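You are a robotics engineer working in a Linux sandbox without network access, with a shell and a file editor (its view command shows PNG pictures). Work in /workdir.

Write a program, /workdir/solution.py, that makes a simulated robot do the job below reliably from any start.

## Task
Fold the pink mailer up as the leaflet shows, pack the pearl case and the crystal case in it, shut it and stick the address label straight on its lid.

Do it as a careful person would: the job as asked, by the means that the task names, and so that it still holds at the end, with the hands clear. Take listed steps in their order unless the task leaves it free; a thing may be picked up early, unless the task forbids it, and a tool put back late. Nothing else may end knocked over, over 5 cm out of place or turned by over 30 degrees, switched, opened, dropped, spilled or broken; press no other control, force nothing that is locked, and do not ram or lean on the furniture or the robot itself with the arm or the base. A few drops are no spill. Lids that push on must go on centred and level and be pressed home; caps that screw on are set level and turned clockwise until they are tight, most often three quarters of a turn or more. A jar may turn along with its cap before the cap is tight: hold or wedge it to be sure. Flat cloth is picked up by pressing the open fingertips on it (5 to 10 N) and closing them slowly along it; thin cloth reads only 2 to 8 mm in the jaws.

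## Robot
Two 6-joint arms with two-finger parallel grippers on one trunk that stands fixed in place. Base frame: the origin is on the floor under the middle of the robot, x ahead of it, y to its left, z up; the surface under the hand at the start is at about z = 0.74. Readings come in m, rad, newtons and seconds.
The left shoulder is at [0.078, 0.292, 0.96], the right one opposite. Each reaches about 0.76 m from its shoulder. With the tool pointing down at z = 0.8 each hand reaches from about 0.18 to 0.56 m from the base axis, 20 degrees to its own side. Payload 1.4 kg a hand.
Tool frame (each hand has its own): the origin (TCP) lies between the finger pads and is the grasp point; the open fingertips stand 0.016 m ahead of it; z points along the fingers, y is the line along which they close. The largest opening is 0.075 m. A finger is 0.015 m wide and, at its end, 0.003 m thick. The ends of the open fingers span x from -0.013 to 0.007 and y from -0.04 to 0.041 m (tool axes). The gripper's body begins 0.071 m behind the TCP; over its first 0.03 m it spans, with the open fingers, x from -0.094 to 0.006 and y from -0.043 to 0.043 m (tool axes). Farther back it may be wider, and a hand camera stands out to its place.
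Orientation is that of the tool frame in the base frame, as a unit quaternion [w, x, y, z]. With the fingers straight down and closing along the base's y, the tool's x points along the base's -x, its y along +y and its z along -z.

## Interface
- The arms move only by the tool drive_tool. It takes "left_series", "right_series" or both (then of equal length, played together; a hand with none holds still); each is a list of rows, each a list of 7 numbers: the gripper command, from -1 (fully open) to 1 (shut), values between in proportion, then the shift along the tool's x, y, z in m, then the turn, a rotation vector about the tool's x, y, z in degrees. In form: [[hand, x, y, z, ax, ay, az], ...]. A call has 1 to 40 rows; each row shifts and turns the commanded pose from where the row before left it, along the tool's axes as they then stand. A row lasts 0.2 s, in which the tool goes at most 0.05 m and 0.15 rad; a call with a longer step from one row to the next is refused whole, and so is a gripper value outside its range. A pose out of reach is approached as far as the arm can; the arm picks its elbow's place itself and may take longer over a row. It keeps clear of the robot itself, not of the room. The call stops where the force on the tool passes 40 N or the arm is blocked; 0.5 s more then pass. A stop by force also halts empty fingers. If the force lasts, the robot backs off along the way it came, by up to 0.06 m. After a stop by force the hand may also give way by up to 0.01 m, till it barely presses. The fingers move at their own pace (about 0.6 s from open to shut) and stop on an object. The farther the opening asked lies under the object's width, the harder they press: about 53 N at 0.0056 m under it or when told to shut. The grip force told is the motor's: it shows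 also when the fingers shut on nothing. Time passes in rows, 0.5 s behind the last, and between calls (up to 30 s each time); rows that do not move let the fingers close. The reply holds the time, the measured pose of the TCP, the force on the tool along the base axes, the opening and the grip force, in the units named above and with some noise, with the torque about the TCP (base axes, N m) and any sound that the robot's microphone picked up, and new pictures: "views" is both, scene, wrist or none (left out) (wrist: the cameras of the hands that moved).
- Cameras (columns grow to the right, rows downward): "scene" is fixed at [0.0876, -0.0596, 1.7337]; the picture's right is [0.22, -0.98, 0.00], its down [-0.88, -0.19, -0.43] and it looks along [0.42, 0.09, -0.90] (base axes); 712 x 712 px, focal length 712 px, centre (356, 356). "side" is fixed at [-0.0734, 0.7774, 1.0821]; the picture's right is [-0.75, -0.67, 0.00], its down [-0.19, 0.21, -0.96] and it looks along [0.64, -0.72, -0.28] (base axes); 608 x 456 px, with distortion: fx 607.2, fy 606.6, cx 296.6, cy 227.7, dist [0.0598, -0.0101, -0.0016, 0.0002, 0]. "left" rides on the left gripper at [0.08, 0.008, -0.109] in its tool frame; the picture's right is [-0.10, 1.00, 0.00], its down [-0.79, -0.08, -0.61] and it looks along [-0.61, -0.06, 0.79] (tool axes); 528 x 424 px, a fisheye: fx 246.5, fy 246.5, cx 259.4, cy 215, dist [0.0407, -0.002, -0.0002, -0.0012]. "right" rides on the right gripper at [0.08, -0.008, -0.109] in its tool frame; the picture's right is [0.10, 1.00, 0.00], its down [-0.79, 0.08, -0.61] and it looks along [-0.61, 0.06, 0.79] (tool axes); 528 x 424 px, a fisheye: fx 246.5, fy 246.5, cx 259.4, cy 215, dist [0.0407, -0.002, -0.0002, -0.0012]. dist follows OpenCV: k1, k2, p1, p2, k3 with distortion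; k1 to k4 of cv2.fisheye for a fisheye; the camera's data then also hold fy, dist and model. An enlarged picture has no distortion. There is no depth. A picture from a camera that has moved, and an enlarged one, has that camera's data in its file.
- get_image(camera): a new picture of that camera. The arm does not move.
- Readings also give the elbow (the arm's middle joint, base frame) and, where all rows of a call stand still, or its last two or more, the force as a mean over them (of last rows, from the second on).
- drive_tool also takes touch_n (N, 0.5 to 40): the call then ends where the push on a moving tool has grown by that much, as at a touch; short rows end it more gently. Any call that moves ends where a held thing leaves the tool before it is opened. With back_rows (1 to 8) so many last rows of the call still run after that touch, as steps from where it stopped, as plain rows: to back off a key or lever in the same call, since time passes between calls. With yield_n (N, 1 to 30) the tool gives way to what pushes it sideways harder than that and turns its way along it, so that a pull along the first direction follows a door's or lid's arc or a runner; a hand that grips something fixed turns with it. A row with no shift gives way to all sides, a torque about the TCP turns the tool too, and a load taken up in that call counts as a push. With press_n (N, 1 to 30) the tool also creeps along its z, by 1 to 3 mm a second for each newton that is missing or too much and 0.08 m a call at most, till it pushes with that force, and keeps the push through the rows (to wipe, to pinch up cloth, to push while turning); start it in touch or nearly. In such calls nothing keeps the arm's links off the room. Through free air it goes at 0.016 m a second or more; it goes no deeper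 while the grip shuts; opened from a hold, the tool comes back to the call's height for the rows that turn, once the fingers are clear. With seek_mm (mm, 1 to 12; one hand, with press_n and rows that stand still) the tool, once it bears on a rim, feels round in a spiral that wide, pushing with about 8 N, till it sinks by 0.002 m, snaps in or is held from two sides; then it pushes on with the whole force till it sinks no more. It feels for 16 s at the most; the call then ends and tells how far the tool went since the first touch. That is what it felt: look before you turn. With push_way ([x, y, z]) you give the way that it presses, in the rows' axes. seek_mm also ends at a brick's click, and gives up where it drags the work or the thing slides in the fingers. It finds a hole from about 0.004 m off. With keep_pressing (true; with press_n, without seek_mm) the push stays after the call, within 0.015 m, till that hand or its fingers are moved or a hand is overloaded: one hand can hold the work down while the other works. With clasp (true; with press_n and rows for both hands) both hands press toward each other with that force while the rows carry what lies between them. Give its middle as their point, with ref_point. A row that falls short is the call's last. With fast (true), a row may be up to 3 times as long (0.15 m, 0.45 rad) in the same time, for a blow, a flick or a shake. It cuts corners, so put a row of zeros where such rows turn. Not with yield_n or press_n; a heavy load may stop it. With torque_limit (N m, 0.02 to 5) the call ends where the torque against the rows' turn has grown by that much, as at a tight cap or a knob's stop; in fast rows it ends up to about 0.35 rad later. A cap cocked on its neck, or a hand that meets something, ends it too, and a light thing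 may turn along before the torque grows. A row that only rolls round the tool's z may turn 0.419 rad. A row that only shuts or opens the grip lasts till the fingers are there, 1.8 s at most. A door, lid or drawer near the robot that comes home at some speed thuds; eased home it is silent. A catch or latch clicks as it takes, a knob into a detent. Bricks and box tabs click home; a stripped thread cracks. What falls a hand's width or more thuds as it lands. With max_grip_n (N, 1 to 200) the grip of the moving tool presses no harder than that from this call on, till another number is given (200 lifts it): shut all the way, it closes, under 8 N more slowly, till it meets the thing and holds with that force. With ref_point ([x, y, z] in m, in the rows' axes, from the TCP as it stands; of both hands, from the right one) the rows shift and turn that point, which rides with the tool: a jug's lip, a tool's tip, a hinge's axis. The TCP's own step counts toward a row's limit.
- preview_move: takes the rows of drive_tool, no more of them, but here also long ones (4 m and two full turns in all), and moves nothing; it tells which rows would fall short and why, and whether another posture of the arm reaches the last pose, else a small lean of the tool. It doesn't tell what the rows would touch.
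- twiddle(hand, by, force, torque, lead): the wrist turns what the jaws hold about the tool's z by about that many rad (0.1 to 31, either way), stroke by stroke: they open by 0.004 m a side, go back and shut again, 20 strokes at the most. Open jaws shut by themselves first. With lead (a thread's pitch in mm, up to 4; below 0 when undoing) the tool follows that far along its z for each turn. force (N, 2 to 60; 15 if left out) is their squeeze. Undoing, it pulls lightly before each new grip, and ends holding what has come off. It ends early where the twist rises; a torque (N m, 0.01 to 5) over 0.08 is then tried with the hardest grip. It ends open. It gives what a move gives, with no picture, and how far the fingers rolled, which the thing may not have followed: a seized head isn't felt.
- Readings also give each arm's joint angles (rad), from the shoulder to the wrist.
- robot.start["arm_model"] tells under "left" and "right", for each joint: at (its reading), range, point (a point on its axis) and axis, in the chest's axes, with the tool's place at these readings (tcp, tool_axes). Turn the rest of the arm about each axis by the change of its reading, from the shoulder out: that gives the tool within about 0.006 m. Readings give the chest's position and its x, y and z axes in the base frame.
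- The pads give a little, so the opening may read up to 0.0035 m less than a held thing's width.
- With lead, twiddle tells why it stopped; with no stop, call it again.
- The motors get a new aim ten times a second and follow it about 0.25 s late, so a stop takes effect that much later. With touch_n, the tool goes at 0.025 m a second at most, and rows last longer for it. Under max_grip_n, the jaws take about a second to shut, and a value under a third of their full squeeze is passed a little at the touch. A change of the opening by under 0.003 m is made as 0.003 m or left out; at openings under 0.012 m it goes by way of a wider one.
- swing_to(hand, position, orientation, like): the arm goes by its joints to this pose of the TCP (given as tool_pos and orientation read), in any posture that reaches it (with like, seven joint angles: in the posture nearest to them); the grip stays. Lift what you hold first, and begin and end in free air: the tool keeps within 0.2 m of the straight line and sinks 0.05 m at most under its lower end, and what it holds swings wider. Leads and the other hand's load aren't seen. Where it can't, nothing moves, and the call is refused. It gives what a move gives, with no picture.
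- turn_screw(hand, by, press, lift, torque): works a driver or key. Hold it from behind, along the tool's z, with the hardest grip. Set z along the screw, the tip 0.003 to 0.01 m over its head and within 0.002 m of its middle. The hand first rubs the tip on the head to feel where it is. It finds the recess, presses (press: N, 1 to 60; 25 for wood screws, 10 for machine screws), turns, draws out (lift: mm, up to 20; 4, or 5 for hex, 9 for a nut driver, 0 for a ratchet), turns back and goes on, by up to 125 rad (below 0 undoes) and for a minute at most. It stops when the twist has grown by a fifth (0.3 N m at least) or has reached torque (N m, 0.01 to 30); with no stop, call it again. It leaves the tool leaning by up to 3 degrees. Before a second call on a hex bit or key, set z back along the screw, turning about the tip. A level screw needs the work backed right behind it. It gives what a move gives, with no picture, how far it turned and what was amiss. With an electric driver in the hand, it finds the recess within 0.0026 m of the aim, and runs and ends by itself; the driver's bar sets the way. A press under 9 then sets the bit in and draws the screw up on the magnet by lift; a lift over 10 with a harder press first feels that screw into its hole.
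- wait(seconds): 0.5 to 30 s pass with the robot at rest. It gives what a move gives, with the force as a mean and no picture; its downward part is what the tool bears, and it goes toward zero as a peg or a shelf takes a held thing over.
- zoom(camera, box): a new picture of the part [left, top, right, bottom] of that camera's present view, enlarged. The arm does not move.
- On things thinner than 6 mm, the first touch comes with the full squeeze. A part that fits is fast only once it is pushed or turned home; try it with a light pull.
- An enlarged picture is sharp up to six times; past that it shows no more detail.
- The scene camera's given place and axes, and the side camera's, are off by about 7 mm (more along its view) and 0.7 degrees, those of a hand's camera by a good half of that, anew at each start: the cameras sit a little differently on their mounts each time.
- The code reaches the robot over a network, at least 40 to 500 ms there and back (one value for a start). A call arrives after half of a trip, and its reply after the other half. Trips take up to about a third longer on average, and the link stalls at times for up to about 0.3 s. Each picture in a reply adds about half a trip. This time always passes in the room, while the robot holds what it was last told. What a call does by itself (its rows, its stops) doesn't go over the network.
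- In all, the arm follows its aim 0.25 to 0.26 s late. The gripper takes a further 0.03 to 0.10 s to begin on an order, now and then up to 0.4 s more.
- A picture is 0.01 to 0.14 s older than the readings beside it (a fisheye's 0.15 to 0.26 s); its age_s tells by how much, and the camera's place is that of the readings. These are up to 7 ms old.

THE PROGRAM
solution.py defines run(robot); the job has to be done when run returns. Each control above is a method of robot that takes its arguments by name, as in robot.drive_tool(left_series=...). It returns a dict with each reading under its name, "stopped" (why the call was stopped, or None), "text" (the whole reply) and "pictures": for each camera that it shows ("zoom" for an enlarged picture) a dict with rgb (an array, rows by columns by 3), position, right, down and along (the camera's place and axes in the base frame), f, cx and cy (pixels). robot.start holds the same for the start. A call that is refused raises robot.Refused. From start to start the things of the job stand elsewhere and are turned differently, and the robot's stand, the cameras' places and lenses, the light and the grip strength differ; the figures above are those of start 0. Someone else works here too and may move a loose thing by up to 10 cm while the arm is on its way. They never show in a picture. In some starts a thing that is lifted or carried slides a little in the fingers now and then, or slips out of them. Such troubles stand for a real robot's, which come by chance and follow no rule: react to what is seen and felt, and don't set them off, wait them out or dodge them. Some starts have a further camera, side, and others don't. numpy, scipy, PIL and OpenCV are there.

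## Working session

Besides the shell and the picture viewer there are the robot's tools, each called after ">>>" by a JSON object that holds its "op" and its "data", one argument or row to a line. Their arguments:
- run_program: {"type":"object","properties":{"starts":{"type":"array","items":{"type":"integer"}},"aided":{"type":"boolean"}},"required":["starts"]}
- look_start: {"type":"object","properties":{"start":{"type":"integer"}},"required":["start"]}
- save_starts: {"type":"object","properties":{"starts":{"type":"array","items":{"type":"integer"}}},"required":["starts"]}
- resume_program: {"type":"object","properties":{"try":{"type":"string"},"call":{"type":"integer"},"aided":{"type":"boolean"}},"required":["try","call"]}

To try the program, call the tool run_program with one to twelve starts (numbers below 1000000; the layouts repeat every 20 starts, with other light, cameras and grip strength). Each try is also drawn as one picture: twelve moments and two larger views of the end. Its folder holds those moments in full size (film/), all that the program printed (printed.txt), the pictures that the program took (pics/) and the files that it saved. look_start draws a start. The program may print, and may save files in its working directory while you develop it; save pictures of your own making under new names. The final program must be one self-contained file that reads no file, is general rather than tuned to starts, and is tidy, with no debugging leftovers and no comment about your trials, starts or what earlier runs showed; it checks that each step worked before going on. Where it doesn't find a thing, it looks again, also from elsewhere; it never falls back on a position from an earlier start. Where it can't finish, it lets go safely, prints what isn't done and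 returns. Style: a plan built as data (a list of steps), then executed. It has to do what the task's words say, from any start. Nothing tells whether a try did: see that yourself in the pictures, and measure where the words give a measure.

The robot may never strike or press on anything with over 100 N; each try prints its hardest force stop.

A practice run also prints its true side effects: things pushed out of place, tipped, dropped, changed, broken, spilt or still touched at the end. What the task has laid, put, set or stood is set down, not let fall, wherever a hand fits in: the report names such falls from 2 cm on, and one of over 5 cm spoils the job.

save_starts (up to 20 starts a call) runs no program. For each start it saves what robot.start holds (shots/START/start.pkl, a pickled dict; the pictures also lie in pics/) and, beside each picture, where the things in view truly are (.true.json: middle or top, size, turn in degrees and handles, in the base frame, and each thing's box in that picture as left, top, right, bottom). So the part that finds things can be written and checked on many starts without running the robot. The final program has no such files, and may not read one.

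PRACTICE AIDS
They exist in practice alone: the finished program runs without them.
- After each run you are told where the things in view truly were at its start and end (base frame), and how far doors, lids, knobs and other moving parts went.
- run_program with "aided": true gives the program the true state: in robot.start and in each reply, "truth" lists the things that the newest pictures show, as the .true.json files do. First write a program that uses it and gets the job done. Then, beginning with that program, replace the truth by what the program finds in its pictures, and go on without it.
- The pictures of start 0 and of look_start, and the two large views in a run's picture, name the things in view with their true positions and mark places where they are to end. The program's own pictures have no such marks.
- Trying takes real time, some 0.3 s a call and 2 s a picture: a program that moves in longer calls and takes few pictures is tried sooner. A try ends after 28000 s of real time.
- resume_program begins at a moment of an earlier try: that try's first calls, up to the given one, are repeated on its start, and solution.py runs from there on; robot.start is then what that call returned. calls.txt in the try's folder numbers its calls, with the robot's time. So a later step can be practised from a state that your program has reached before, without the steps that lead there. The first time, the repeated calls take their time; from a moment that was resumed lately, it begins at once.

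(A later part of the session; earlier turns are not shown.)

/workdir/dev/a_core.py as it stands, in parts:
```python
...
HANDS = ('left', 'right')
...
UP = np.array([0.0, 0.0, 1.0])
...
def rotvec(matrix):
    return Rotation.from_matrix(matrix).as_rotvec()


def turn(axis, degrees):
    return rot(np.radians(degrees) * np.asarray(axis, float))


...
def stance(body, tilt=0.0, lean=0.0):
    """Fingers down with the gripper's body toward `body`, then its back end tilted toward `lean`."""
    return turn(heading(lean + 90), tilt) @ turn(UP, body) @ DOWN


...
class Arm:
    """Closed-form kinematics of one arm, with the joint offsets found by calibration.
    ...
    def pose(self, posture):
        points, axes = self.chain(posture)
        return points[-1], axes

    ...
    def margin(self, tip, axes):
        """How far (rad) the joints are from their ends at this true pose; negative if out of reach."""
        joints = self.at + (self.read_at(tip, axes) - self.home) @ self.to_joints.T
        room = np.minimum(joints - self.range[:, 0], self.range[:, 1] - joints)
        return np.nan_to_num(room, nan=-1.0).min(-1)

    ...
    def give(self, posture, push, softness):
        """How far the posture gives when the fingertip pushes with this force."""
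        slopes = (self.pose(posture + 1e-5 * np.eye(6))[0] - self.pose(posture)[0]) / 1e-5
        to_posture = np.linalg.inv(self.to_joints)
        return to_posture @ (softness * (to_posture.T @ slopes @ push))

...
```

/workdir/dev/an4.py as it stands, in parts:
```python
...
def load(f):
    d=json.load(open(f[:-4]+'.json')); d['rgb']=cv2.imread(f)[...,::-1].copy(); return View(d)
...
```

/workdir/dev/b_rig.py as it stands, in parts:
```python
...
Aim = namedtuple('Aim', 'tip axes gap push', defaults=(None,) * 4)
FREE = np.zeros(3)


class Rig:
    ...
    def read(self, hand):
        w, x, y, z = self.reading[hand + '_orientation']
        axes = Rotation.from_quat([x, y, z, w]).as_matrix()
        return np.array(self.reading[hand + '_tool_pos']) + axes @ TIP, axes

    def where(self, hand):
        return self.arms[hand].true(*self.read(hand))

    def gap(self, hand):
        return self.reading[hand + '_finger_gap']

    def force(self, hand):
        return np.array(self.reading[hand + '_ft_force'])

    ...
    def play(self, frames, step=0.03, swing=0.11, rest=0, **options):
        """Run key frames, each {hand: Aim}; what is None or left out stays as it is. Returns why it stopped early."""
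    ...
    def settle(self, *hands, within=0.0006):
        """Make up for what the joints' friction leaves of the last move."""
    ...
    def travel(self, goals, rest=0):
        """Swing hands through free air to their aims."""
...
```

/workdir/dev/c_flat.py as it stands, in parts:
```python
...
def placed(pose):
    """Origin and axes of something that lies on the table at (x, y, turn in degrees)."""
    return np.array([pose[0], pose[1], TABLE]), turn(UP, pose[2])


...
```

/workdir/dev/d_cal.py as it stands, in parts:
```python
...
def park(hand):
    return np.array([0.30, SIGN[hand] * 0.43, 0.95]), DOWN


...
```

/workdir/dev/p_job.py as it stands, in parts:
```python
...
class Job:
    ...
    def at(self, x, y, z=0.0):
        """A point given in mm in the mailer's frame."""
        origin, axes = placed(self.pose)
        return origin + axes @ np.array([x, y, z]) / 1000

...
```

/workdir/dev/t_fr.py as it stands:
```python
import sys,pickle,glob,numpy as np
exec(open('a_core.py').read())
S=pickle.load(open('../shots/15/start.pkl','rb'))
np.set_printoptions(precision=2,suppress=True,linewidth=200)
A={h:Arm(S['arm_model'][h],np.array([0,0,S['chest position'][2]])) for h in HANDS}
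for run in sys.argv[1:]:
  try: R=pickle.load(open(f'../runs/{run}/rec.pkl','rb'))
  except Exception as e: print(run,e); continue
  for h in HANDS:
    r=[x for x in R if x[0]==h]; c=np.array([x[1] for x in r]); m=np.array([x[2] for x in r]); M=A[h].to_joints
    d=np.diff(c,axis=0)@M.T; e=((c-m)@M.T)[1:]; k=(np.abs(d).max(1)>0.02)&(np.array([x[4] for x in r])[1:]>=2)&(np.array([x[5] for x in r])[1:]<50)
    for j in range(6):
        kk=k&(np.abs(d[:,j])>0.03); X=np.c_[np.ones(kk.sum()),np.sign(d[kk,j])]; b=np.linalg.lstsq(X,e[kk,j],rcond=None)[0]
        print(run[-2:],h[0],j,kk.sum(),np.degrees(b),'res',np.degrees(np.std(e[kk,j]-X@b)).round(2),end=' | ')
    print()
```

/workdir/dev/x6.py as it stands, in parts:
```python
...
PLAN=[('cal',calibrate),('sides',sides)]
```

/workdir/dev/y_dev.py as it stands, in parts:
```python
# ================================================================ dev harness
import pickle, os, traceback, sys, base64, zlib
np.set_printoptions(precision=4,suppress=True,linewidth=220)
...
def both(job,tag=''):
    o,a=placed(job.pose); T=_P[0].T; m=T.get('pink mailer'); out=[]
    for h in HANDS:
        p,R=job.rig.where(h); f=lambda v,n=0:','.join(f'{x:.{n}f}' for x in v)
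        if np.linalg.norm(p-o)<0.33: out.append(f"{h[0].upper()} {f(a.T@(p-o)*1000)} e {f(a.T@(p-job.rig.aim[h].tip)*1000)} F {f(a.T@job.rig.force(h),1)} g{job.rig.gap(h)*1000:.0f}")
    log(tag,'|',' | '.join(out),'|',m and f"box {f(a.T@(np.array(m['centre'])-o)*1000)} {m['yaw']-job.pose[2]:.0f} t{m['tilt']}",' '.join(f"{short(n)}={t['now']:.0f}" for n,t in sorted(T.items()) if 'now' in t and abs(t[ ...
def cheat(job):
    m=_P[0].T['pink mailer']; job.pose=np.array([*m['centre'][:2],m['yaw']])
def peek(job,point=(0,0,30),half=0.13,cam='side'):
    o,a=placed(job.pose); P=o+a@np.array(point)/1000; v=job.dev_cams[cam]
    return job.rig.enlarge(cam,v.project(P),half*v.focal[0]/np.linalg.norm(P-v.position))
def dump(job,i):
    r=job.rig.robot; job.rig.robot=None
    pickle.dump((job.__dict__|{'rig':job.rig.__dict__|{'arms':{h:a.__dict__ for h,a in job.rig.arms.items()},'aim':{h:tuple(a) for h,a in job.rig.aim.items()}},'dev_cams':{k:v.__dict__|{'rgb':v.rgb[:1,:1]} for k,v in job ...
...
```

>>> {"op": "run_program", "data": {
  "starts": [15],
  "aided": true
}}

```text
start 15: the program ran to its end; ended at 119 s after 71 calls; force stops 0; side effects: none; picture: runs/026_start15/film.png
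truly, at the start (base frame, m): pink mailer middle [0.354, 0.019, 0.741], turned -81.0 degrees; pearl case middle [0.572, 0.284, 0.748], turned 77.0 degrees; pink mailer inside top [0.358, 0.019, 0.742], turned -81.0 degrees; crystal case middle [0.456, 0.288, 0.748], turned 117.0 degrees; address label middle [0.562, -0.215, 0.815], turned -54.0 degrees; pink mailer right front ear middle [0.294, -0.104, 0.741], turned to -0.0 degrees (shut 90.0, open 0.0); pink mailer right outer wall middle [0.372, -0.1, 0.741], turned to -0.0 degrees (shut 90.0, open 0.0); pink mailer right wall top middle [0.377, -0.129, 0.741], turned to 0.0 degrees (shut 90.0, open 0.0); pink mailer right inner wall middle [0.382, -0.158, 0.741], turned to 0.0 degrees (shut 90.0, open 0.0); pink mailer front wall middle [0.276, 0.006, 0.741], turned to 0.0 degrees (shut 90.0, open 0.0); pink mailer right back ear middle [0.448, -0.08, 0.741], turned to 0.0 degrees (shut 90.0, open 0.0); pink mailer back wall middle [0.433, 0.031, 0.741], turned to -0.0 degrees (shut 90.0, open 0.0); pink mailer left inner wall middle [0.327, 0.196, 0.741], turned to 0.0 degrees (shut 90.0, open 0.0); pink mailer left wall top middle [0.331, 0.166, 0.741], turned to 0.0 degrees (shut 90.0, open 0.0); pink mailer left outer wall middle [0.336, 0.137, 0.741], turned to -0.0 degrees (shut 90.0, open 0.0); pink mailer right lid wing middle [0.527, -0.058, 0.741], turned to 0.0 degrees (shut 90.0, open 0.0)
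truly, at the end (base frame, m): pink mailer middle [0.355, 0.018, 0.741], turned -81.0 degrees; pearl case middle [0.572, 0.284, 0.748], turned 77.0 degrees; pink mailer inside top [0.359, 0.018, 0.743], turned -81.0 degrees; crystal case middle [0.456, 0.288, 0.748], turned 117.0 degrees; address label middle [0.562, -0.215, 0.815], turned -54.0 degrees; pink mailer left wall top middle [0.333, 0.165, 0.741], turned to 0.2 degrees (shut 90.0, open 0.0); pink mailer right wall top middle [0.378, -0.13, 0.741], turned to 0.2 degrees (shut 90.0, open 0.0); pink mailer left inner wall middle [0.328, 0.195, 0.741], turned to 0.3 degrees (shut 90.0, open 0.0); pink mailer right inner wall middle [0.383, -0.159, 0.741], turned to 0.3 degrees (shut 90.0, open 0.0); pink mailer right outer wall middle [0.374, -0.101, 0.741], turned to -0.1 degrees (shut 90.0, open 0.0); pink mailer left outer wall middle [0.337, 0.136, 0.741], turned to -0.1 degrees (shut 90.0, open 0.0); pink mailer left front ear middle [0.261, 0.116, 0.741], turned to -0.0 degrees (shut 90.0, open 0.0); pink mailer right front ear middle [0.295, -0.105, 0.741], turned to 0.0 degrees (shut 90.0, open 0.0); pink mailer right back ear middle [0.449, -0.081, 0.741], turned to 0.0 degrees (shut 90.0, open 0.0); pink mailer left back ear middle [0.416, 0.14, 0.741], turned to 0.0 degrees (shut 90.0, open 0.0); pink mailer right lid wing middle [0.528, -0.059, 0.741], turned to 0.0 degrees (shut 90.0, open 0.0)
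truly, parts that move: pink mailer right front ear turns from 90 (shut) to 0 (open) degrees: -0 at the start, -0 to -0 on the way, 0 at the end; pink mailer right outer wall turns from 90 (shut) to 0 (open) degrees: -0 at the start, -0.1 to 4 on the way, -0.1 at the end; pink mailer right wall top turns from 90 (shut) to 0 (open) degrees: 0 at the start, 0 to 4 on the way, 0.2 at the end; pink mailer right inner wall turns from 90 (shut) to 0 (open) degrees: 0 at the start, 0 to 3.6 on the way, 0.3 at the end; pink mailer front wall turns from 90 (shut) to 0 (open) degrees: 0 at the start, 0 to 0 on the way, 0 at the end; pink mailer right back ear turns from 90 (shut) to 0 (open) degrees: 0 at the start, 0 to 0 on the way, 0 at the end; pink mailer back wall turns from 90 (shut) to 0 (open) degrees: -0 at the start, -0 to -0 on the way, -0 at the end; pink mailer left inner wall turns from 90 (shut) to 0 (open) degrees: 0 at the start, 0 to 4.1 on the way, 0.3 at the end
```

```bash
cd /workdir/dev; ./lg | tail -24; sed -i "s/for run in (.*/for run in sys.argv[1:]:/; s/^import pickle/import sys,pickle/; /^print(A/d; /^  break/d; s/k=np.abs(d).max(1)>0.02/k=(np.abs(d).max(1)>0.02)\&(np.array([x[4] for x in r])[1:]>=2)\&(np.array([x[5] for x in r])[1:]<50)/" t_fr.py; python3 t_fr.py 026_start15
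```

```text
[48] camera scene 349 [ 0.018   0.0066 -0.006 ]
[49] camera side 301 [ 0.0055  0.0034 -0.0046]
[49]    T end ([0.354, 0.019, 0.741], -81.0, 0) 
[49] === step 1 sides
[51] above | L -180,-0,6 e -1,-0,1 F 0.3,0.4,0.6 g60 | R 179,-0,6 e -0,-0,1 F 0.3,-0.0,-0.3 g60 | box -1,1,1 0 t0 
[54] settled | L -179,0,5 e 0,0,-0 F 0.1,-1.1,1.2 g60 | R 179,1,5 e -0,1,-0 F 0.2,0.6,0.2 g60 | box -1,1,1 0 t0 
[55] down | L -179,-0,1 e -0,-0,-1 F -0.3,-0.1,2.7 g60 | R 180,0,1 e 1,0,-1 F -0.5,0.2,4.2 g60 | box -1,1,1 0 t0 
[56] in | L -171,1,2 e 3,1,-0 F -4.6,-0.2,-0.3 g60 | R 171,1,2 e -3,1,-0 F 5.2,0.5,-1.1 g60 | box 0,2,1 0 t0 
[57] 3 | L -171,2,7 e 4,2,-1 F -2.8,-0.3,0.0 g60 | R 172,1,8 e -3,1,0 F 3.2,0.3,-0.4 g60 | box 0,2,1 0 t0 low=2 row=2
[58] 8 | L -169,3,18 e 5,3,0 F -4.5,0.9,-0.1 g60 | R 171,1,17 e -3,1,-0 F 4.0,-0.4,0.2 g60 | box 1,3,1 0 t0 liw=4 low=4 lwt=4 riw=4 row=4 rwt=4
[59] 15 | L -162,1,32 e 9,1,1 F 0.0,0.3,-2.0 g60 | R 163,1,32 e -8,1,1 F 0.2,-0.4,-0.3 g60 | box 0,2,1 0 t0 
[60] 30 | L -150,2,59 e 10,2,0 F -0.5,1.0,-0.9 g60 | R 150,2,59 e -9,2,0 F -0.5,-0.0,-0.4 g60 | box 0,2,1 0 t0 
[61] 45 | L -131,4,82 e 11,4,-0 F 0.3,-0.3,0.3 g60 | R 132,2,82 e -10,2,-0 F 0.2,0.4,0.3 g60 | box 0,2,1 0 t0 
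[62] 60 | L -108,1,88 e 5,1,-0 F -0.8,0.0,0.0 g60 | R 108,1,90 e -4,1,1 F -0.4,1.8,-0.4 g60 | box 0,2,1 0 t0 
[63] 75 | L -84,0,92 e 4,0,0 F -0.1,-0.3,0.4 g60 | R 83,1,94 e -5,1,2 F 1.1,1.0,0.3 g60 | box 0,2,1 0 t0 
[64] 90 | L -57,-1,92 e 5,-1,-0 F -1.6,-1.1,-0.8 g60 | R 58,1,94 e -4,1,2 F -0.2,-1.9,-0.4 g60 | box 0,2,1 0 t0 
[66] back | L -109,-1,91 e 1,-1,-1 F -0.3,0.1,0.1 g60 | R 110,0,92 e -0,0,0 F 0.0,0.9,0.2 g60 | box 0,2,1 0 t0 
[67] (80, 90) | L -80,-1,89 e 0,-1,-1 F -0.6,-1.0,0.1 g0 | R 81,0,90 e 1,0,0 F 0.4,-0.8,-1.1 g0 | box 0,2,1 0 t0 
[68] (60, 80) | L -60,-1,80 e 0,-1,-0 F -0.7,-0.5,0.6 g0 | R 61,-1,82 e 1,-1,2 F -0.3,-0.9,0.3 g0 | box 0,2,1 0 t0 
[69]   !! ['stops so far: 1', 'stopped in row 2 (left hand): the arm was blocked (arm near the other arm); the commanded pose is now the measured one'] stopped in row 2 (left hand): the arm was blocked (arm near the other arm); th
[69] (40, 60) | L -59,-1,79 e 0,0,0 F 0.8,0.7,-1.2 g0 | R 60,-1,81 e 0,0,0 F -0.7,1.7,-0.4 g0 | box 0,2,1 0 t0 
[71]   !! ['stops so far: 1'] None
[71] back | L -151,-0,99 e -1,-0,-1 F -0.0,-0.1,0.0 g0 | R 151,1,100 e 1,1,-0 F -0.2,1.2,0.8 g0 | box 0,2,1 0 t0 
[71]    T end ([0.355, 0.018, 0.741], -81.0, 0) 
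15 l 0 6 [-0.06 -0.03] res 0.12 | 15 l 1 6 [0.06 0.12] res 0.22 | 15 l 2 7 [-0.12 -0.01] res 0.34 | 15 l 3 7 [0.03 0.11] res 0.25 | 15 l 4 5 [0.09 0.23] res 0.07 | 15 l 5 7 [-0.02  0.22] res 0.1 | 
15 r 0 6 [0.04 0.02] res 0.08 | 15 r 1 6 [-0.   0.1] res 0.14 | 15 r 2 7 [0.11 0.16] res 0.25 | 15 r 3 7 [-0.18  0.11] res 0.22 | 15 r 4 6 [-0.03  0.06] res 0.15 | 15 r 5 7 [0.06 0.18] res 0.2 | 
```

```bash
cd /workdir/dev
cat off.py; cat > t_lean.py <<'E'
exec(open('/workdir/dev/off.py').read())
S=pickle.load(open('../shots/15/start.pkl','rb'))
A={h:Arm(S['arm_model'][h],np.array([0,0,0.96])) for h in HANDS}; a=A['left']
def most(tip,body,lean):
    ok=[t for t in range(0,91,2) if a.margin(np.array(tip),stance(body,t,lean))>0.1]
    return f'{min(ok)}-{max(ok)}' if ok else '--'
for name,xs,lean,bodies in(('front',(0.26,0.29,0.32),0,(90,-90)),('tuck',(0.46,0.5,0.55),180,(90,-90))):
  for body in bodies:
    for x in xs: print(name,body,x,[most((x,y,0.745),body,lean) for y in(0.12,0.06,0,-0.06,-0.12)])
for x in(0.28,0.34,0.4): print('side',x,[most((x,y,0.745),0,-90) for y in(0.2,0.15,0.1)],'out',[most((x,y,0.76),0,90) for y in(0.2,0.1,0,-0.05)],'toward',[most((x,y,0.76),0,180) for y in(0.1,0.04,-0.04)])
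for body in(90,-90):
  for x in(0.36,0.4,0.44): print('top',body,x,[most((x,y,0.9),body,180) for y in(0.06,0,-0.06)])
E
python3 t_lean.py
```

```text
import glob,pickle,os
os.chdir('/workdir/dev')
exec(''.join(open(f).read() for f in sorted(glob.glob('[a-s]_*.py'))))
np.set_printoptions(precision=4,suppress=True,linewidth=220)
def log(*a): print(*a)
S0=pickle.load(open('/workdir/shots/0/start.pkl','rb'))
ARMS={h:Arm(S0['arm_model'][h],np.array([0,0,0.96])) for h in HANDS}
front 90 0.26 ['30-52', '46-50', '--', '--', '--']
front 90 0.29 ['24-48', '44-44', '--', '--', '--']
front 90 0.32 ['18-42', '40-40', '--', '--', '--']
front -90 0.26 ['0-48', '0-44', '0-38', '0-28', '0-12']
front -90 0.29 ['0-42', '0-38', '0-32', '0-22', '0-6']
front -90 0.32 ['0-38', '0-34', '0-28', '0-18', '0-0']
tuck 90 0.46 ['0-64', '60-68', '70-76', '74-82', '76-86']
tuck 90 0.5 ['0-66', '52-72', '64-78', '70-84', '74-90']
tuck 90 0.55 ['0-72', '0-76', '58-82', '66-88', '70-90']
tuck -90 0.46 ['0-72', '0-78', '0-84', '12-90', '30-90']
tuck -90 0.5 ['0-74', '0-80', '8-86', '22-90', '40-90']
tuck -90 0.55 ['2-78', '10-84', '20-90', '32-90', '54-90']
side 0.28 ['0-62', '0-54', '0-46'] out ['0-86', '0-82', '0-76', '0-76'] toward ['0-78', '0-84', '0-86']
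side 0.34 ['0-56', '0-48', '0-40'] out ['0-82', '0-82', '0-82', '0-82'] toward ['0-72', '0-78', '0-84']
side 0.4 ['0-50', '0-42', '0-32'] out ['0-80', '0-82', '0-86', '0-86'] toward ['0-72', '0-78', '0-84']
top 90 0.36 ['76-80', '80-84', '82-86']
top 90 0.4 ['70-80', '76-84', '78-88']
top 90 0.44 ['64-82', '72-84', '76-88']
top -90 0.36 ['0-86', '0-88', '8-90']
top -90 0.4 ['0-86', '4-88', '14-90']
top -90 0.44 ['2-86', '8-90', '20-90']
```

```bash
cd /workdir/dev; python3 - <<'E'
s=open('a_core.py').read()
s=s.replace('''        """How far the posture gives when the fingertip pushes with this force."""
        slopes = (self.pose(posture + 1e-5 * np.eye(6))[0] - self.pose(posture)[0]) / 1e-5
''','''        """How far the posture gives when the fingertip pushes with this force and torque."""
        (tip, axes), (tips, turned) = self.pose(posture), self.pose(posture + 1e-5 * np.eye(6))
        slopes = np.c_[tips - tip, rotvec(turned @ axes.T)] / 1e-5
''')
open('a_core.py','w').write(s)
s=open('b_rig.py').read()
s=s.replace('''FREE = np.zeros(3)
''','''FREE = np.zeros(6)


def push(force, lever=(0, 0, 0)):
    """Force and torque at the fingertips' middle for a force that acts this far from it."""
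    return np.r_[force, np.cross(lever, force)]
''')
open('b_rig.py','w').write(s)
E
cat > x7.py <<'E'
def straddle(job,H,n,body,lean,gap,d,press=0,z=0):
    """front fingertip d inside the hinge point H, leaning inward by lean"""
    e=np.cross(n,UP); R=turn(e,lean)@job.stance(body); c=turn(e,lean)@n*gap/2
    return Aim(H-n*d+c+z*UP,R,gap,push(-press*UP,-c*min(1,max(lean,0)/4)))
def flip(job,h,H,n,L,body,most,res=0,d=0.003,press=20,grip=13):
    rig=job.rig; A=placed(job.pose)[1]; H=job.at(*H,1.6); n=A@[*n,0]; g=L*np.cos(np.radians(res))+d; clear=0.004+res*0.0001
    S=lambda lean,gap,dd=d,**k: straddle(job,H,n,body,lean,gap,dd,**k)
    rig.travel({h:S(-1.5,g+clear,z=0.07)}); rig.play([{h:S(-1.5,g+clear,z=0.004)}],rest=2); rig.settle(h)
    rig.play([{h:S(-1.5,g+clear,press=4)}],rest=2); both(job,'down')
    dd=d-clear/2
    rig.play([{h:Aim(gap=0)}],rest=4,max_grip_n=grip); both(job,'shut %.1f'%rig.reading[h+'_grasp_force'])
    dd=d-(g+clear-rig.gap(h))/2; g=rig.gap(h)
    rig.play([{h:S(-1.5,g,dd,press=press)._replace(gap=0)}],rest=1); both(job,'press %.1f'%rig.reading[h+'_grasp_force'])
    for a in list(range(15,most-5,15))+[most]:
        rig.play([{h:S(a,g,dd,press=press)._replace(gap=0)}],swing=0.05,rest=1); both(job,'%d %.1f'%(a,rig.reading[h+'_grasp_force']))
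    rig.play([{h:S(most-18,g,dd,press=press)._replace(gap=0)},{h:S(most-18,g,dd,press=3)._replace(gap=0)}],swing=0.08,rest=1); both(job,'ease')
    rig.play([{h:S(most-18,g+0.01,dd+0.005,z=0.003),'rows':3},{h:S(most-22,g+0.01,dd+0.005,z=0.07)}],rest=1); both(job,'off'); cheat(job)
def pinch(job,h,H,n,L,body,res,over):
    rig=job.rig; A=placed(job.pose)[1]; H=job.at(*H,1.6); n=A@[*n,0]; g=min(0.072,L*np.cos(np.radians(res))+0.018)
    S=lambda lean,gap,dd,**k: straddle(job,H,n,body,lean,gap,dd,**k)
    rig.travel({h:S(0,g,0.008,z=0.07)}); rig.play([{h:S(0,g,0.008,z=0.003)}],rest=2); both(job,'straddle')
    rig.play([{h:S(0,0,0,z=0.003),'rows':5}],rest=3,max_grip_n=25); both(job,'pinched')
    for a in over:
        rig.play([{h:S(a,0,-0.003*np.sin(np.radians(-a)),z=0.003)}],rest=2); both(job,a)
        rig.play([{h:S(a-18,0,0,z=0.003)},{h:S(a-18,0.04,0.02,z=0.008),'rows':3}],rest=2); both(job,' free')
        rig.play([{h:S(a-18,0,0,z=0.003),'rows':3}],rest=2)
    rig.play([{h:S(0,0.05,0.025,z=0.008),'rows':3},{h:S(0,0.05,0.025,z=0.08)}],rest=1); both(job,'off'); cheat(job)
def away(job,h): job.rig.travel({h:park(h)})
def res(n): return _P[0].T[n]['now']
PLAN=[('cal',calibrate),('left inner',flip,'left',(-152.4,0),(-1,0),0.0523,0,45,0,0.002),
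 ('front',flip,'left',(-65,-52.4),(0,-1),0.0539,-90,36),
 ('front2',lambda job:flip(job,'left',(-65,-52.4),(0,-1),0.0539,-90,36,res('front wall'))),
 ('front3',lambda job:pinch(job,'left',(-65,-52.4),(0,-1),0.0539,-90,res('front wall'),(20,30)))]
E
python3 - <<'E'
import pickle,numpy as np
f='/workdir/runs/026_start15/ck_01.pkl'; d,i,n=pickle.load(open(f,'rb'))
d['rig']['aim']={h:(*a[:3],np.zeros(6)) for h,a in d['rig']['aim'].items()}; pickle.dump((d,i,n),open(f,'wb'))
E
./bld -r 026 1 x7.py
```

```text
resume: try 026_start15 call 49
built 44588
```

>>> {"op": "resume_program", "data": {
  "try": "026_start15",
  "call": 49,
  "aided": true
}}

```text
start 15: the program ran to its end; ended at 187 s after 49 calls; force stops 0; side effects: none; picture: runs/027_start15/film.png
truly, at the start (base frame, m): pink mailer middle [0.354, 0.019, 0.741], turned -81.0 degrees; pearl case middle [0.572, 0.284, 0.748], turned 77.0 degrees; pink mailer inside top [0.358, 0.019, 0.742], turned -81.0 degrees; crystal case middle [0.456, 0.288, 0.748], turned 117.0 degrees; address label middle [0.562, -0.215, 0.815], turned -54.0 degrees; pink mailer right front ear middle [0.294, -0.104, 0.741], turned to -0.0 degrees (shut 90.0, open 0.0); pink mailer right outer wall middle [0.372, -0.1, 0.741], turned to -0.0 degrees (shut 90.0, open 0.0); pink mailer right wall top middle [0.377, -0.129, 0.741], turned to 0.0 degrees (shut 90.0, open 0.0); pink mailer right inner wall middle [0.382, -0.158, 0.741], turned to 0.0 degrees (shut 90.0, open 0.0); pink mailer front wall middle [0.276, 0.006, 0.741], turned to 0.0 degrees (shut 90.0, open 0.0); pink mailer right back ear middle [0.448, -0.08, 0.741], turned to 0.0 degrees (shut 90.0, open 0.0); pink mailer back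 wall middle [0.433, 0.031, 0.741], turned to -0.0 degrees (shut 90.0, open 0.0); pink mailer left inner wall middle [0.327, 0.196, 0.741], turned to 0.0 degrees (shut 90.0, open 0.0); pink mailer left wall top middle [0.331, 0.166, 0.741], turned to 0.0 degrees (shut 90.0, open 0.0); pink mailer left outer wall middle [0.336, 0.137, 0.741], turned to -0.0 degrees (shut 90.0, open 0.0); pink mailer right lid wing middle [0.527, -0.058, 0.741], turned to 0.0 degrees (shut 90.0, open 0.0)
truly, at the end (base frame, m): pink mailer middle [0.387, 0.023, 0.741], turned -85.0 degrees; pearl case middle [0.572, 0.284, 0.748], turned 77.0 degrees; pink mailer inside top [0.391, 0.024, 0.743], turned -85.0 degrees; crystal case middle [0.456, 0.288, 0.748], turned 117.0 degrees; address label middle [0.562, -0.215, 0.815], turned -54.0 degrees; pink mailer left front ear middle [0.3, 0.128, 0.742], turned to 1.0 degrees (shut 90.0, open 0.0); pink mailer front wall middle [0.308, 0.017, 0.741], turned to 0.2 degrees (shut 90.0, open 0.0); pink mailer left outer wall middle [0.377, 0.142, 0.741], turned to 0.1 degrees (shut 90.0, open 0.0); pink mailer left wall top middle [0.374, 0.172, 0.741], turned to -0.2 degrees (shut 90.0, open 0.0); pink mailer left inner wall middle [0.372, 0.202, 0.741], turned to 0.2 degrees (shut 90.0, open 0.0); pink mailer left back ear middle [0.455, 0.141, 0.741], turned to 0.0 degrees (shut 90.0, open 0.0); pink mailer back wall middle [0.466, 0.03, 0.741], turned to -0.0 degrees (shut 90.0, open 0.0); pink mailer right front ear middle [0.319, -0.095, 0.741], turned to 0.3 degrees (shut 90.0, open 0.0); pink mailer right outer wall middle [0.397, -0.096, 0.741], turned to 0.2 degrees (shut 90.0, open 0.0); pink mailer right wall top middle [0.4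, -0.126, 0.741], turned to -0.0 degrees (shut 90.0, open 0.0); pink mailer right back ear middle [0.474, -0.082, 0.741], turned to 0.0 degrees (shut 90.0, open 0.0)
truly, parts that move: pink mailer right front ear turns from 90 (shut) to 0 (open) degrees: -0 at the start, -0 to 0.3 on the way, 0.3 at the end; pink mailer right outer wall turns from 90 (shut) to 0 (open) degrees: -0 at the start, -0 to 0.3 on the way, 0.2 at the end; pink mailer right wall top turns from 90 (shut) to 0 (open) degrees: 0 at the start, 0 to 0 on the way, -0 at the end; pink mailer right inner wall turns from 90 (shut) to 0 (open) degrees: 0 at the start, 0 to 0 on the way, 0 at the end; pink mailer front wall turns from 90 (shut) to 0 (open) degrees: 0 at the start, -0.1 to 0.2 on the way, 0.2 at the end; pink mailer right back ear turns from 90 (shut) to 0 (open) degrees: 0 at the start, 0 to 0 on the way, 0 at the end; pink mailer back wall turns from 90 (shut) to 0 (open) degrees: -0 at the start, -0 to -0 on the way, -0 at the end; pink mailer left inner wall turns from 90 (shut) to 0 (open) degrees: 0 at the start, 0 to 2.3 on the way, 0.2 at the end
```

```bash
cd /workdir/dev; ./lg | grep -v ' T end'
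```

```text
/workdir/runs/027_start15
[49] === step 1 left inner
[55] down | L -180,1,1 e -1,1,-0 F -0.8,-1.2,4.5 g58 | box -1,1,1 0 t0 
[56] shut 9.2 | L -183,0,1 e -3,0,0 F -2.9,2.5,9.6 g38 | box 0,2,1 0 t0 liw=2
[57] press 11.2 | L -186,-2,-1 e -6,-2,-2 F -1.0,3.0,29.5 g34 | box 0,2,1 0 t0 
[58] 15 0.1 | L -172,2,0 e 7,2,-6 F 2.4,1.9,20.2 g0 | box -2,2,1 0 t0 
[59] 30 0.2 | L -169,2,-0 e 8,2,-11 F 0.1,-1.5,14.2 g0 | box -2,2,1 0 t0 
[60] 45 0.0 | L -167,1,-0 e 7,1,-15 F -1.7,-1.0,11.5 g0 | box -2,2,1 0 t0 
[61] ease | L -174,3,8 e 4,3,-2 F 0.9,0.2,0.3 g0 | box -2,2,1 0 t0 
[62] off | L -178,1,83 e -1,1,2 F 0.1,1.5,-0.4 g48 | box -1,2,1 0 t0 
[62] === step 2 front
[68] down | L -65,-81,1 e 0,-1,0 F -0.6,-1.0,3.7 g61 | box 0,0,1 0 t0 
[69] shut 8.3 | L -66,-84,1 e -1,-4,1 F 1.7,-1.6,8.0 g0 | box 1,10,1 -1 t0 
[70] press 8.4 | L -68,-86,-1 e -3,-7,-2 F 2.1,-1.6,28.1 g0 | box 1,10,1 -1 t0 
[71] 15 8.4 | L -66,-84,-0 e -1,-4,-2 F 2.3,-0.6,27.0 g0 | box 1,10,1 -1 t0 
[72] 30 8.6 | L -66,-83,-1 e -1,-3,-3 F 1.7,0.1,23.2 g0 | box 1,10,1 -1 t0 
[73] 36 8.8 | L -66,-82,-1 e -1,-3,-3 F 3.6,2.0,23.4 g0 | box 1,10,1 -1 t0 
[74] ease | L -67,-84,2 e -2,-4,1 F -0.7,-1.2,1.3 g0 | box 1,11,1 -1 t0 
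[75] off | L -66,-81,72 e -1,-1,-0 F -0.4,-0.4,-0.4 g10 | box 0,13,1 -2 t0 
[75] === step 3 front2
[81] down | L -64,-80,0 e 1,-0,-0 F -0.7,-1.2,4.1 g61 | box 0,0,1 0 t0 
[82] shut 39.1 | L -66,-84,1 e -1,-4,1 F 1.1,-1.9,8.1 g0 | box 1,8,1 -1 t0 
[83] press 38.9 | L -69,-87,-1 e -4,-7,-3 F 2.8,-1.2,28.2 g0 | box 1,8,1 -1 t0 
[84] 15 38.9 | L -66,-83,-1 e -1,-4,-2 F 1.6,-0.7,24.6 g0 | box 1,8,1 -1 t0 
[85] 30 39.1 | L -65,-82,-1 e -0,-2,-3 F 2.3,0.4,23.6 g0 | box 1,8,1 -1 t0 
[86] 36 38.9 | L -65,-82,-1 e -0,-2,-3 F 2.2,0.9,23.8 g0 | box 1,8,1 -1 t0 
[87] ease | L -66,-84,2 e -1,-4,1 F 1.1,0.6,2.4 g0 | box 1,8,1 -1 t0 
[88] off | L -66,-79,73 e -1,0,0 F 0.4,1.7,-0.9 g10 | box 1,11,1 -1 t0 
[88] === step 4 front3
[90] straddle | L -63,-82,5 e 2,-1,-0 F 0.3,-0.1,0.7 g72 | box 0,0,1 0 t0 
[91] pinched | L -66,-53,4 e -1,-0,-1 F 2.2,0.5,-0.4 g22 | box 0,0,1 0 t0 
[92] 20 | L -66,-52,4 e -1,-1,-0 F 0.4,-0.9,1.0 g0 | box 0,0,1 0 t0 
[93]  free | L -64,-54,9 e 1,-2,-1 F 0.1,0.9,-0.8 g40 | box 0,0,1 0 t0 
[95] 30 | L -64,-50,5 e 1,0,0 F -0.7,-0.7,0.5 g0 | box 0,0,1 0 t0 
[96]  free | L -64,-55,12 e 1,-3,-2 F 0.3,0.6,-0.4 g40 | box -1,4,1 -1 t0 
[98] off | L -65,-54,81 e 0,-1,-1 F 0.3,0.2,-0.1 g50 | box -1,8,1 -1 t0 
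```

```bash
cd /workdir/dev; python3 - <<'E'
s=open('x7.py').read()
a=s.index('def flip'); b=s.index('def pinch')
s=s[:a]+'''def flip(job,h,H,n,L,body,most,res=0,d=0.003,press=22,grip=11,cmd=0.012):
    rig=job.rig; A=placed(job.pose)[1]; H=job.at(*H,1.6); n=A@[*n,0]; g=L*np.cos(np.radians(res))+d; clear=0.003+res*0.0001
    G=lambda: '%.1f'%rig.reading[h+'_grasp_force']
    S=lambda lean,gap,dd=d,**k: straddle(job,H,n,body,lean,gap,dd,**k)
    def heel(inward,z,force):
        a=S(-4,g,d+inward,z=z+g*np.sin(np.radians(4))-0.0016); return a._replace(push=push(force,n*g/2))
    rig.travel({h:heel(-clear,0.07,0*UP)}); rig.play([{h:heel(-clear,0.004,0*UP)}],rest=2); rig.settle(h)
    rig.play([{h:heel(-clear,0,-2*UP)},{h:heel(0.002,0,-2*UP-2*n),'rows':7}],rest=1); both(job,'in')
    H=H+n*((rig.where(h)[0]-S(-4,g).tip)@n)
    rig.play([{h:S(-1.5,g,press=press)._replace(push=push(-press*UP,-n*g*0.15))}],rest=1); both(job,'press')
    rig.play([{h:Aim(gap=g-cmd)}],rest=4,max_grip_n=grip); both(job,'shut '+G())
    dd=d-(g-rig.gap(h))/2; g0=g; g=rig.gap(h); keep=lambda a: a._replace(gap=g0-cmd)
    for a in list(range(15,most-5,15))+[most]:
        rig.play([{h:keep(S(a,g,dd,press=press))}],swing=0.05,rest=1); both(job,'%d '%a+G())
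    rig.play([{h:keep(S(most-18,g,dd,press=press))},{h:keep(S(most-18,g,dd,press=3))}],swing=0.08,rest=1); both(job,'ease')
    rig.play([{h:S(most-18,g+0.01,dd+0.005,z=0.003),'rows':3},{h:S(most-22,g+0.01,dd+0.005,z=0.07)}],rest=1); both(job,'off'); cheat(job)
'''+s[b:]
open('x7.py','w').write(s)
E
./bld -r 026 1 x7.py
```

```text
resume: try 026_start15 call 49
built 44781
```

>>> {"op": "resume_program", "data": {
  "try": "026_start15",
  "call": 49,
  "aided": true
}}

```text
start 15: the program ran to its end; ended at 190 s after 45 calls; force stops 0; side effects: none; picture: runs/028_start15/film.png
truly, at the start (base frame, m): pink mailer middle [0.354, 0.019, 0.741], turned -81.0 degrees; pearl case middle [0.572, 0.284, 0.748], turned 77.0 degrees; pink mailer inside top [0.358, 0.019, 0.742], turned -81.0 degrees; crystal case middle [0.456, 0.288, 0.748], turned 117.0 degrees; address label middle [0.562, -0.215, 0.815], turned -54.0 degrees; pink mailer right front ear middle [0.294, -0.104, 0.741], turned to -0.0 degrees (shut 90.0, open 0.0); pink mailer right outer wall middle [0.372, -0.1, 0.741], turned to -0.0 degrees (shut 90.0, open 0.0); pink mailer right wall top middle [0.377, -0.129, 0.741], turned to 0.0 degrees (shut 90.0, open 0.0); pink mailer right inner wall middle [0.382, -0.158, 0.741], turned to 0.0 degrees (shut 90.0, open 0.0); pink mailer front wall middle [0.276, 0.006, 0.741], turned to 0.0 degrees (shut 90.0, open 0.0); pink mailer right back ear middle [0.448, -0.08, 0.741], turned to 0.0 degrees (shut 90.0, open 0.0); pink mailer back wall middle [0.433, 0.031, 0.741], turned to -0.0 degrees (shut 90.0, open 0.0); pink mailer left inner wall middle [0.327, 0.196, 0.741], turned to 0.0 degrees (shut 90.0, open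 0.0); pink mailer left wall top middle [0.331, 0.166, 0.741], turned to 0.0 degrees (shut 90.0, open 0.0); pink mailer left outer wall middle [0.336, 0.137, 0.741], turned to -0.0 degrees (shut 90.0, open 0.0); pink mailer right lid wing middle [0.527, -0.058, 0.741], turned to 0.0 degrees (shut 90.0, open 0.0)
truly, at the end (base frame, m): pink mailer middle [0.396, 0.019, 0.742], turned -83.0 degrees; pearl case middle [0.572, 0.284, 0.748], turned 77.0 degrees; pink mailer inside top [0.4, 0.019, 0.743], turned -83.0 degrees; crystal case middle [0.456, 0.288, 0.748], turned 117.0 degrees; address label middle [0.562, -0.215, 0.815], turned -54.0 degrees; pink mailer left front ear middle [0.307, 0.12, 0.75], turned to 0.1 degrees (shut 90.0, open 0.0); pink mailer front wall middle [0.32, 0.009, 0.751], turned to 20.6 degrees (shut 90.0, open 0.0); pink mailer left outer wall middle [0.382, 0.137, 0.742], turned to 0.3 degrees (shut 90.0, open 0.0); pink mailer left wall top middle [0.378, 0.167, 0.742], turned to 0.1 degrees (shut 90.0, open 0.0); pink mailer left inner wall middle [0.375, 0.195, 0.752], turned to 20.9 degrees (shut 90.0, open 0.0); pink mailer right front ear middle [0.334, -0.102, 0.75], turned to 0.1 degrees (shut 90.0, open 0.0); pink mailer left back ear middle [0.46, 0.139, 0.742], turned to 0.1 degrees (shut 90.0, open 0.0); pink mailer back wall middle [0.475, 0.028, 0.742], turned to -0.5 degrees (shut 90.0, open 0.0); pink mailer right outer wall middle [0.411, -0.1, 0.742], turned to 0.3 degrees (shut 90.0, open 0.0); pink mailer right wall top middle [0.415, -0.13, 0.742], turned to -0.1 degrees (shut 90.0, open 0.0); pink mailer right back ear middle [0.488, -0.083, 0.742], turned to 0.1 degrees (shut 90.0, open 0.0)
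truly, parts that move: pink mailer right front ear turns from 90 (shut) to 0 (open) degrees: -0 at the start, -0 to 0.1 on the way, 0.1 at the end; pink mailer right outer wall turns from 90 (shut) to 0 (open) degrees: -0 at the start, -0 to 0.3 on the way, 0.3 at the end; pink mailer right wall top turns from 90 (shut) to 0 (open) degrees: 0 at the start, -0.1 to 0 on the way, -0.1 at the end; pink mailer right inner wall turns from 90 (shut) to 0 (open) degrees: 0 at the start, 0 to 0 on the way, 0 at the end; pink mailer front wall turns from 90 (shut) to 0 (open) degrees: 0 at the start, 0 to 54.6 on the way, 20.6 at the end; pink mailer right back ear turns from 90 (shut) to 0 (open) degrees: 0 at the start, 0 to 0.1 on the way, 0.1 at the end; pink mailer back wall turns from 90 (shut) to 0 (open) degrees: -0 at the start, -0.9 to -0 on the way, -0.5 at the end; pink mailer left inner wall turns from 90 (shut) to 0 (open) degrees: 0 at the start, 0 to 48.4 on the way, 20.9 at the end
```

```bash
cd /workdir/dev; ./lg | grep -v ' T end'
```

```text
/workdir/runs/028_start15
[49] === step 1 left inner
[54] in | L -171,2,2 e 5,2,-0 F -1.0,-0.7,0.9 g54 | box 5,2,1 0 t0 
[55] press | L -173,-1,-4 e -3,-1,-4 F -4.5,1.9,30.0 g54 | box 6,2,1 0 t0 
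[56] shut 12.1 | L -173,-1,-3 e -2,-1,-4 F -4.8,2.7,29.9 g53 | box 6,2,1 0 t0 
[57] 15 10.2 | L -172,-0,5 e -2,-0,-3 F 1.8,3.3,30.4 g52 | box 6,2,1 0 t0 liw=17
[58] 30 6.5 | L -167,1,11 e -0,1,-3 F 1.8,1.3,29.2 g52 | box 6,2,1 0 t0 liw=33
[59] 45 12.9 | L -163,2,16 e 1,2,-4 F 2.4,2.6,26.5 g49 | box 6,2,1 0 t0 liw=48
[60] ease | L -171,1,16 e -3,1,2 F -1.7,1.3,3.7 g44 | box 6,2,1 0 t0 liw=31
[61] off | L -167,1,83 e 1,1,-1 F -0.1,0.3,-1.7 g63 | box 8,1,1 1 t0 liw=21
[61] === step 2 front
[66] in | L -64,-74,2 e 1,2,-0 F -0.3,-1.6,3.8 g57 | box 1,3,1 -1 t0 liw=21
[67] press | L -68,-77,-4 e -3,-3,-5 F 3.1,-3.7,30.6 g56 | box 1,3,1 -1 t0 liw=21
[68] shut 12.2 | L -69,-77,-4 e -4,-3,-5 F 3.4,-3.9,29.1 g56 | box 1,3,1 -1 t0 liw=21
[69] 15 9.4 | L -67,-75,4 e -2,-2,-5 F 2.3,-0.1,31.4 g55 | box 1,3,1 -1 t0 fw=18 liw=21
[70] 30 6.3 | L -66,-71,12 e -1,-1,-4 F 2.0,1.7,30.7 g53 | box 1,3,1 -1 t0 fw=33 liw=21
[71] 36 8.8 | L -66,-69,14 e -1,-1,-4 F 3.3,2.3,28.1 g51 | box 1,3,1 -1 t0 fw=38 liw=21
[72] ease | L -65,-75,10 e -0,-2,0 F 0.9,0.3,6.4 g46 | box -0,4,1 -1 t0 fw=13 liw=21
[73] off | L -66,-73,78 e -1,-0,-2 F -0.1,-0.8,-1.2 g66 | box -0,4,1 -1 t0 fw=12 liw=21
[73] === step 3 front2
[77] in | L -66,-75,1 e -1,-0,-0 F 0.8,-1.4,3.5 g57 | box 0,0,1 0 t0 fw=12 liw=21
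[78] press | L -70,-79,-4 e -5,-4,-5 F 0.9,-1.7,29.4 g57 | box 0,0,1 0 t0 fw=12 liw=21
[79] shut 11.6 | L -69,-79,-4 e -4,-4,-5 F 1.3,-2.7,29.7 g56 | box 0,0,1 0 t0 fw=12 liw=21
[80] 15 6.7 | L -69,-77,5 e -4,-2,-4 F 1.8,-0.7,30.5 g55 | box 0,0,1 0 t0 fw=30 liw=21
[81] 30 7.4 | L -67,-72,12 e -2,-0,-4 F 1.7,2.4,31.1 g54 | box 0,0,1 0 t0 fw=47 liw=21
[82] 36 8.7 | L -66,-72,13 e -1,-1,-5 F 3.3,1.5,29.2 g50 | box 0,1,1 0 t0 fw=51 liw=21
[83] ease | L -66,-77,11 e -1,-3,1 F 1.0,-0.4,7.4 g47 | box 0,1,1 0 t0 fw=34 liw=21
[84] off | L -66,-74,79 e -1,0,-0 F 0.6,0.8,-0.5 g66 | box -1,2,1 0 t0 fw=23 liw=21
[84] === step 4 front3
[86] straddle | L -66,-80,2 e -1,-2,-3 F -0.5,-0.1,-0.1 g66 | box 0,0,1 0 t0 fw=23 liw=21
[87] pinched | L -68,-58,8 e -3,-6,4 F 2.2,-3.6,14.8 g34 | box -1,23,1 0 t0 fw=32 liw=21
[88] 20 | L -69,-56,17 e -4,-5,12 F 4.0,2.0,22.1 g32 | box -1,23,1 0 t0 fw=53 liw=21
[89]  free | L -66,-56,9 e -1,-3,-1 F 0.4,0.6,-0.4 g40 | box -1,26,1 0 t0 fw=26 liw=21
[91] 30 | L -68,-53,21 e -3,-2,17 F 5.6,6.5,28.3 g30 | box -1,27,1 0 t0 fw=55 liw=21
[92]  free | L -67,-56,13 e -2,-4,-1 F 1.2,0.5,-0.6 g40 | box -1,27,1 0 t0 fw=21 liw=21
[94] off | L -65,-52,80 e 0,-0,-1 F -0.1,-0.3,-0.9 g50 | box -1,35,2 -2 t0 fw=21 liw=21
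```

```bash
cd /workdir/dev
cat > x8.py <<'E'
def straddle(job,H,n,body,lean,gap,d,press=0,z=0):
    """front fingertip d inside the hinge point H, leaning inward by lean"""
    e=np.cross(n,UP); R=turn(e,lean)@job.stance(body); c=turn(e,lean)@n*gap/2
    return Aim(H-n*d+c+z*UP,R,gap,push(-press*UP,-c*min(1,0.3+max(lean,0)/5)))
def flip(job,h,H,n,L,body,most,res=0,d=0.003,press=18,grip=11,come=True):
    rig=job.rig; A=placed(job.pose)[1]; H=job.at(*H,1.6); n=A@[*n,0]; s0=L*np.sin(np.radians(res)); reach=L*np.cos(np.radians(res)); g=min(reach+d,0.074); d=g-reach; clear=0.003+res*0.0001
    G=lambda: '%.1f'%rig.reading[h+'_grasp_force']
    S=lambda lean,gap,dd=d,**k: straddle(job,H,n,body,lean,gap,dd,**k)
    def heel(inward,z,force):
        a=S(-4,g,d+inward,z=z+g*np.sin(np.radians(4))-0.0016); return a._replace(push=push(force,n*g/2))
    rig.travel({h:heel(-clear,0.07,0*UP)}); rig.play([{h:heel(-clear,0.004,0*UP)}],rest=2); rig.settle(h)
    rig.play([{h:heel(-clear,0,-2*UP)},{h:heel(0.002,0,-2*UP-2*n),'rows':7}],rest=1)
    H=H+n*((rig.where(h)[0]-S(-4,g).tip)@n)
    rig.play([{h:S(-1.5,g,press=press)}],rest=1)
    keep=lambda a: a._replace(gap=max(g-0.03,0.02))
    rig.play([{h:keep(Aim())}],rest=4,max_grip_n=grip); both(job,'shut '+G())
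    dd=d-(g-rig.gap(h))/2; d=rig.gap(h)-reach
    def at(a,**k):
        t=np.radians(a); return keep(S(a,np.sqrt(L*L-(s0+d*np.sin(t))**2)+d*np.cos(t),dd,**k))
    rig.play([{h:at(a,press=press)} for a in np.arange(2,most+1,2)],rest=1); both(job,'%d '%most+G()); g=rig.gap(h)
    rig.play([{h:S(most-15,g,dd,press=3)},{h:S(most-20,0.074,dd+0.004,z=0.004),'rows':3},{h:S(max(0,most-30),0.074,dd+0.004,z=0.07)}],rest=1); both(job,'off'); cheat(job)
def pinch(job,h,H,n,L,body,res,over,release=True):
    rig=job.rig; A=placed(job.pose)[1]; H=job.at(*H,1.6); n=A@[*n,0]; g=min(0.074,L*np.cos(np.radians(res))+0.028)
    S=lambda lean,gap,dd,**k: straddle(job,H,n,body,lean,gap,dd,**k)
    rig.travel({h:S(0,g,0.02,z=0.07)}); rig.play([{h:S(-8,g,0.018,z=0.01)}],rest=2); both(job,'straddle')
    rig.play([{h:S(-8,0.03,0.003,z=0.006),'rows':4}],rest=2,max_grip_n=25); both(job,'half')
    rig.play([{h:S(0,0,0,z=0.003),'rows':4}],rest=3); both(job,'pinched')
    for a in over:
        rig.play([{h:S(a,0,0.003*np.sin(np.radians(a)),z=0.003)}],rest=2); both(job,a)
        rig.play([{h:S(a-28,0,0,z=0.003)}],rest=1)
    if release: rig.play([{h:S(0,0.03,0.015,z=0.006),'rows':3},{h:S(0,0.03,0.015,z=0.08)}],rest=1); both(job,'off')
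    cheat(job)
def away(job,h): job.rig.travel({h:park(h)})
def res(n): return _P[0].T[n]['now']
def front(job):
    a=(job,'left',(-65,-52.4),(0,-1),0.0539,-90)
    flip(*a,36,0,0.014)
    for i in range(3):
        if res('front wall')<44: flip(*a,36,res('front wall'),0.022)
    pinch(*a,res('front wall'),(28,))
def inner(job):
    flip(job,'left',(-152.4,0),(-1,0),0.0523,0,45,0,0.002); away(job,'left')
    flip(job,'right',(152.4,0),(1,0),0.0523,0,45,0,0.002); away(job,'right')
def tuck(job):
    a=(job,'left',(-45,207.5),(0,1),0.0472,-90)
    flip(*a,62,0,0.016); peek(job,(0,150,20))
    pinch(*a,50,(27,))
PLAN=[('cal',calibrate),('inner',inner),('front',front),('tuck',tuck)]
E
./bld -r 026 1 x8.py
```

```text
resume: try 026_start15 call 49
built 45024
```

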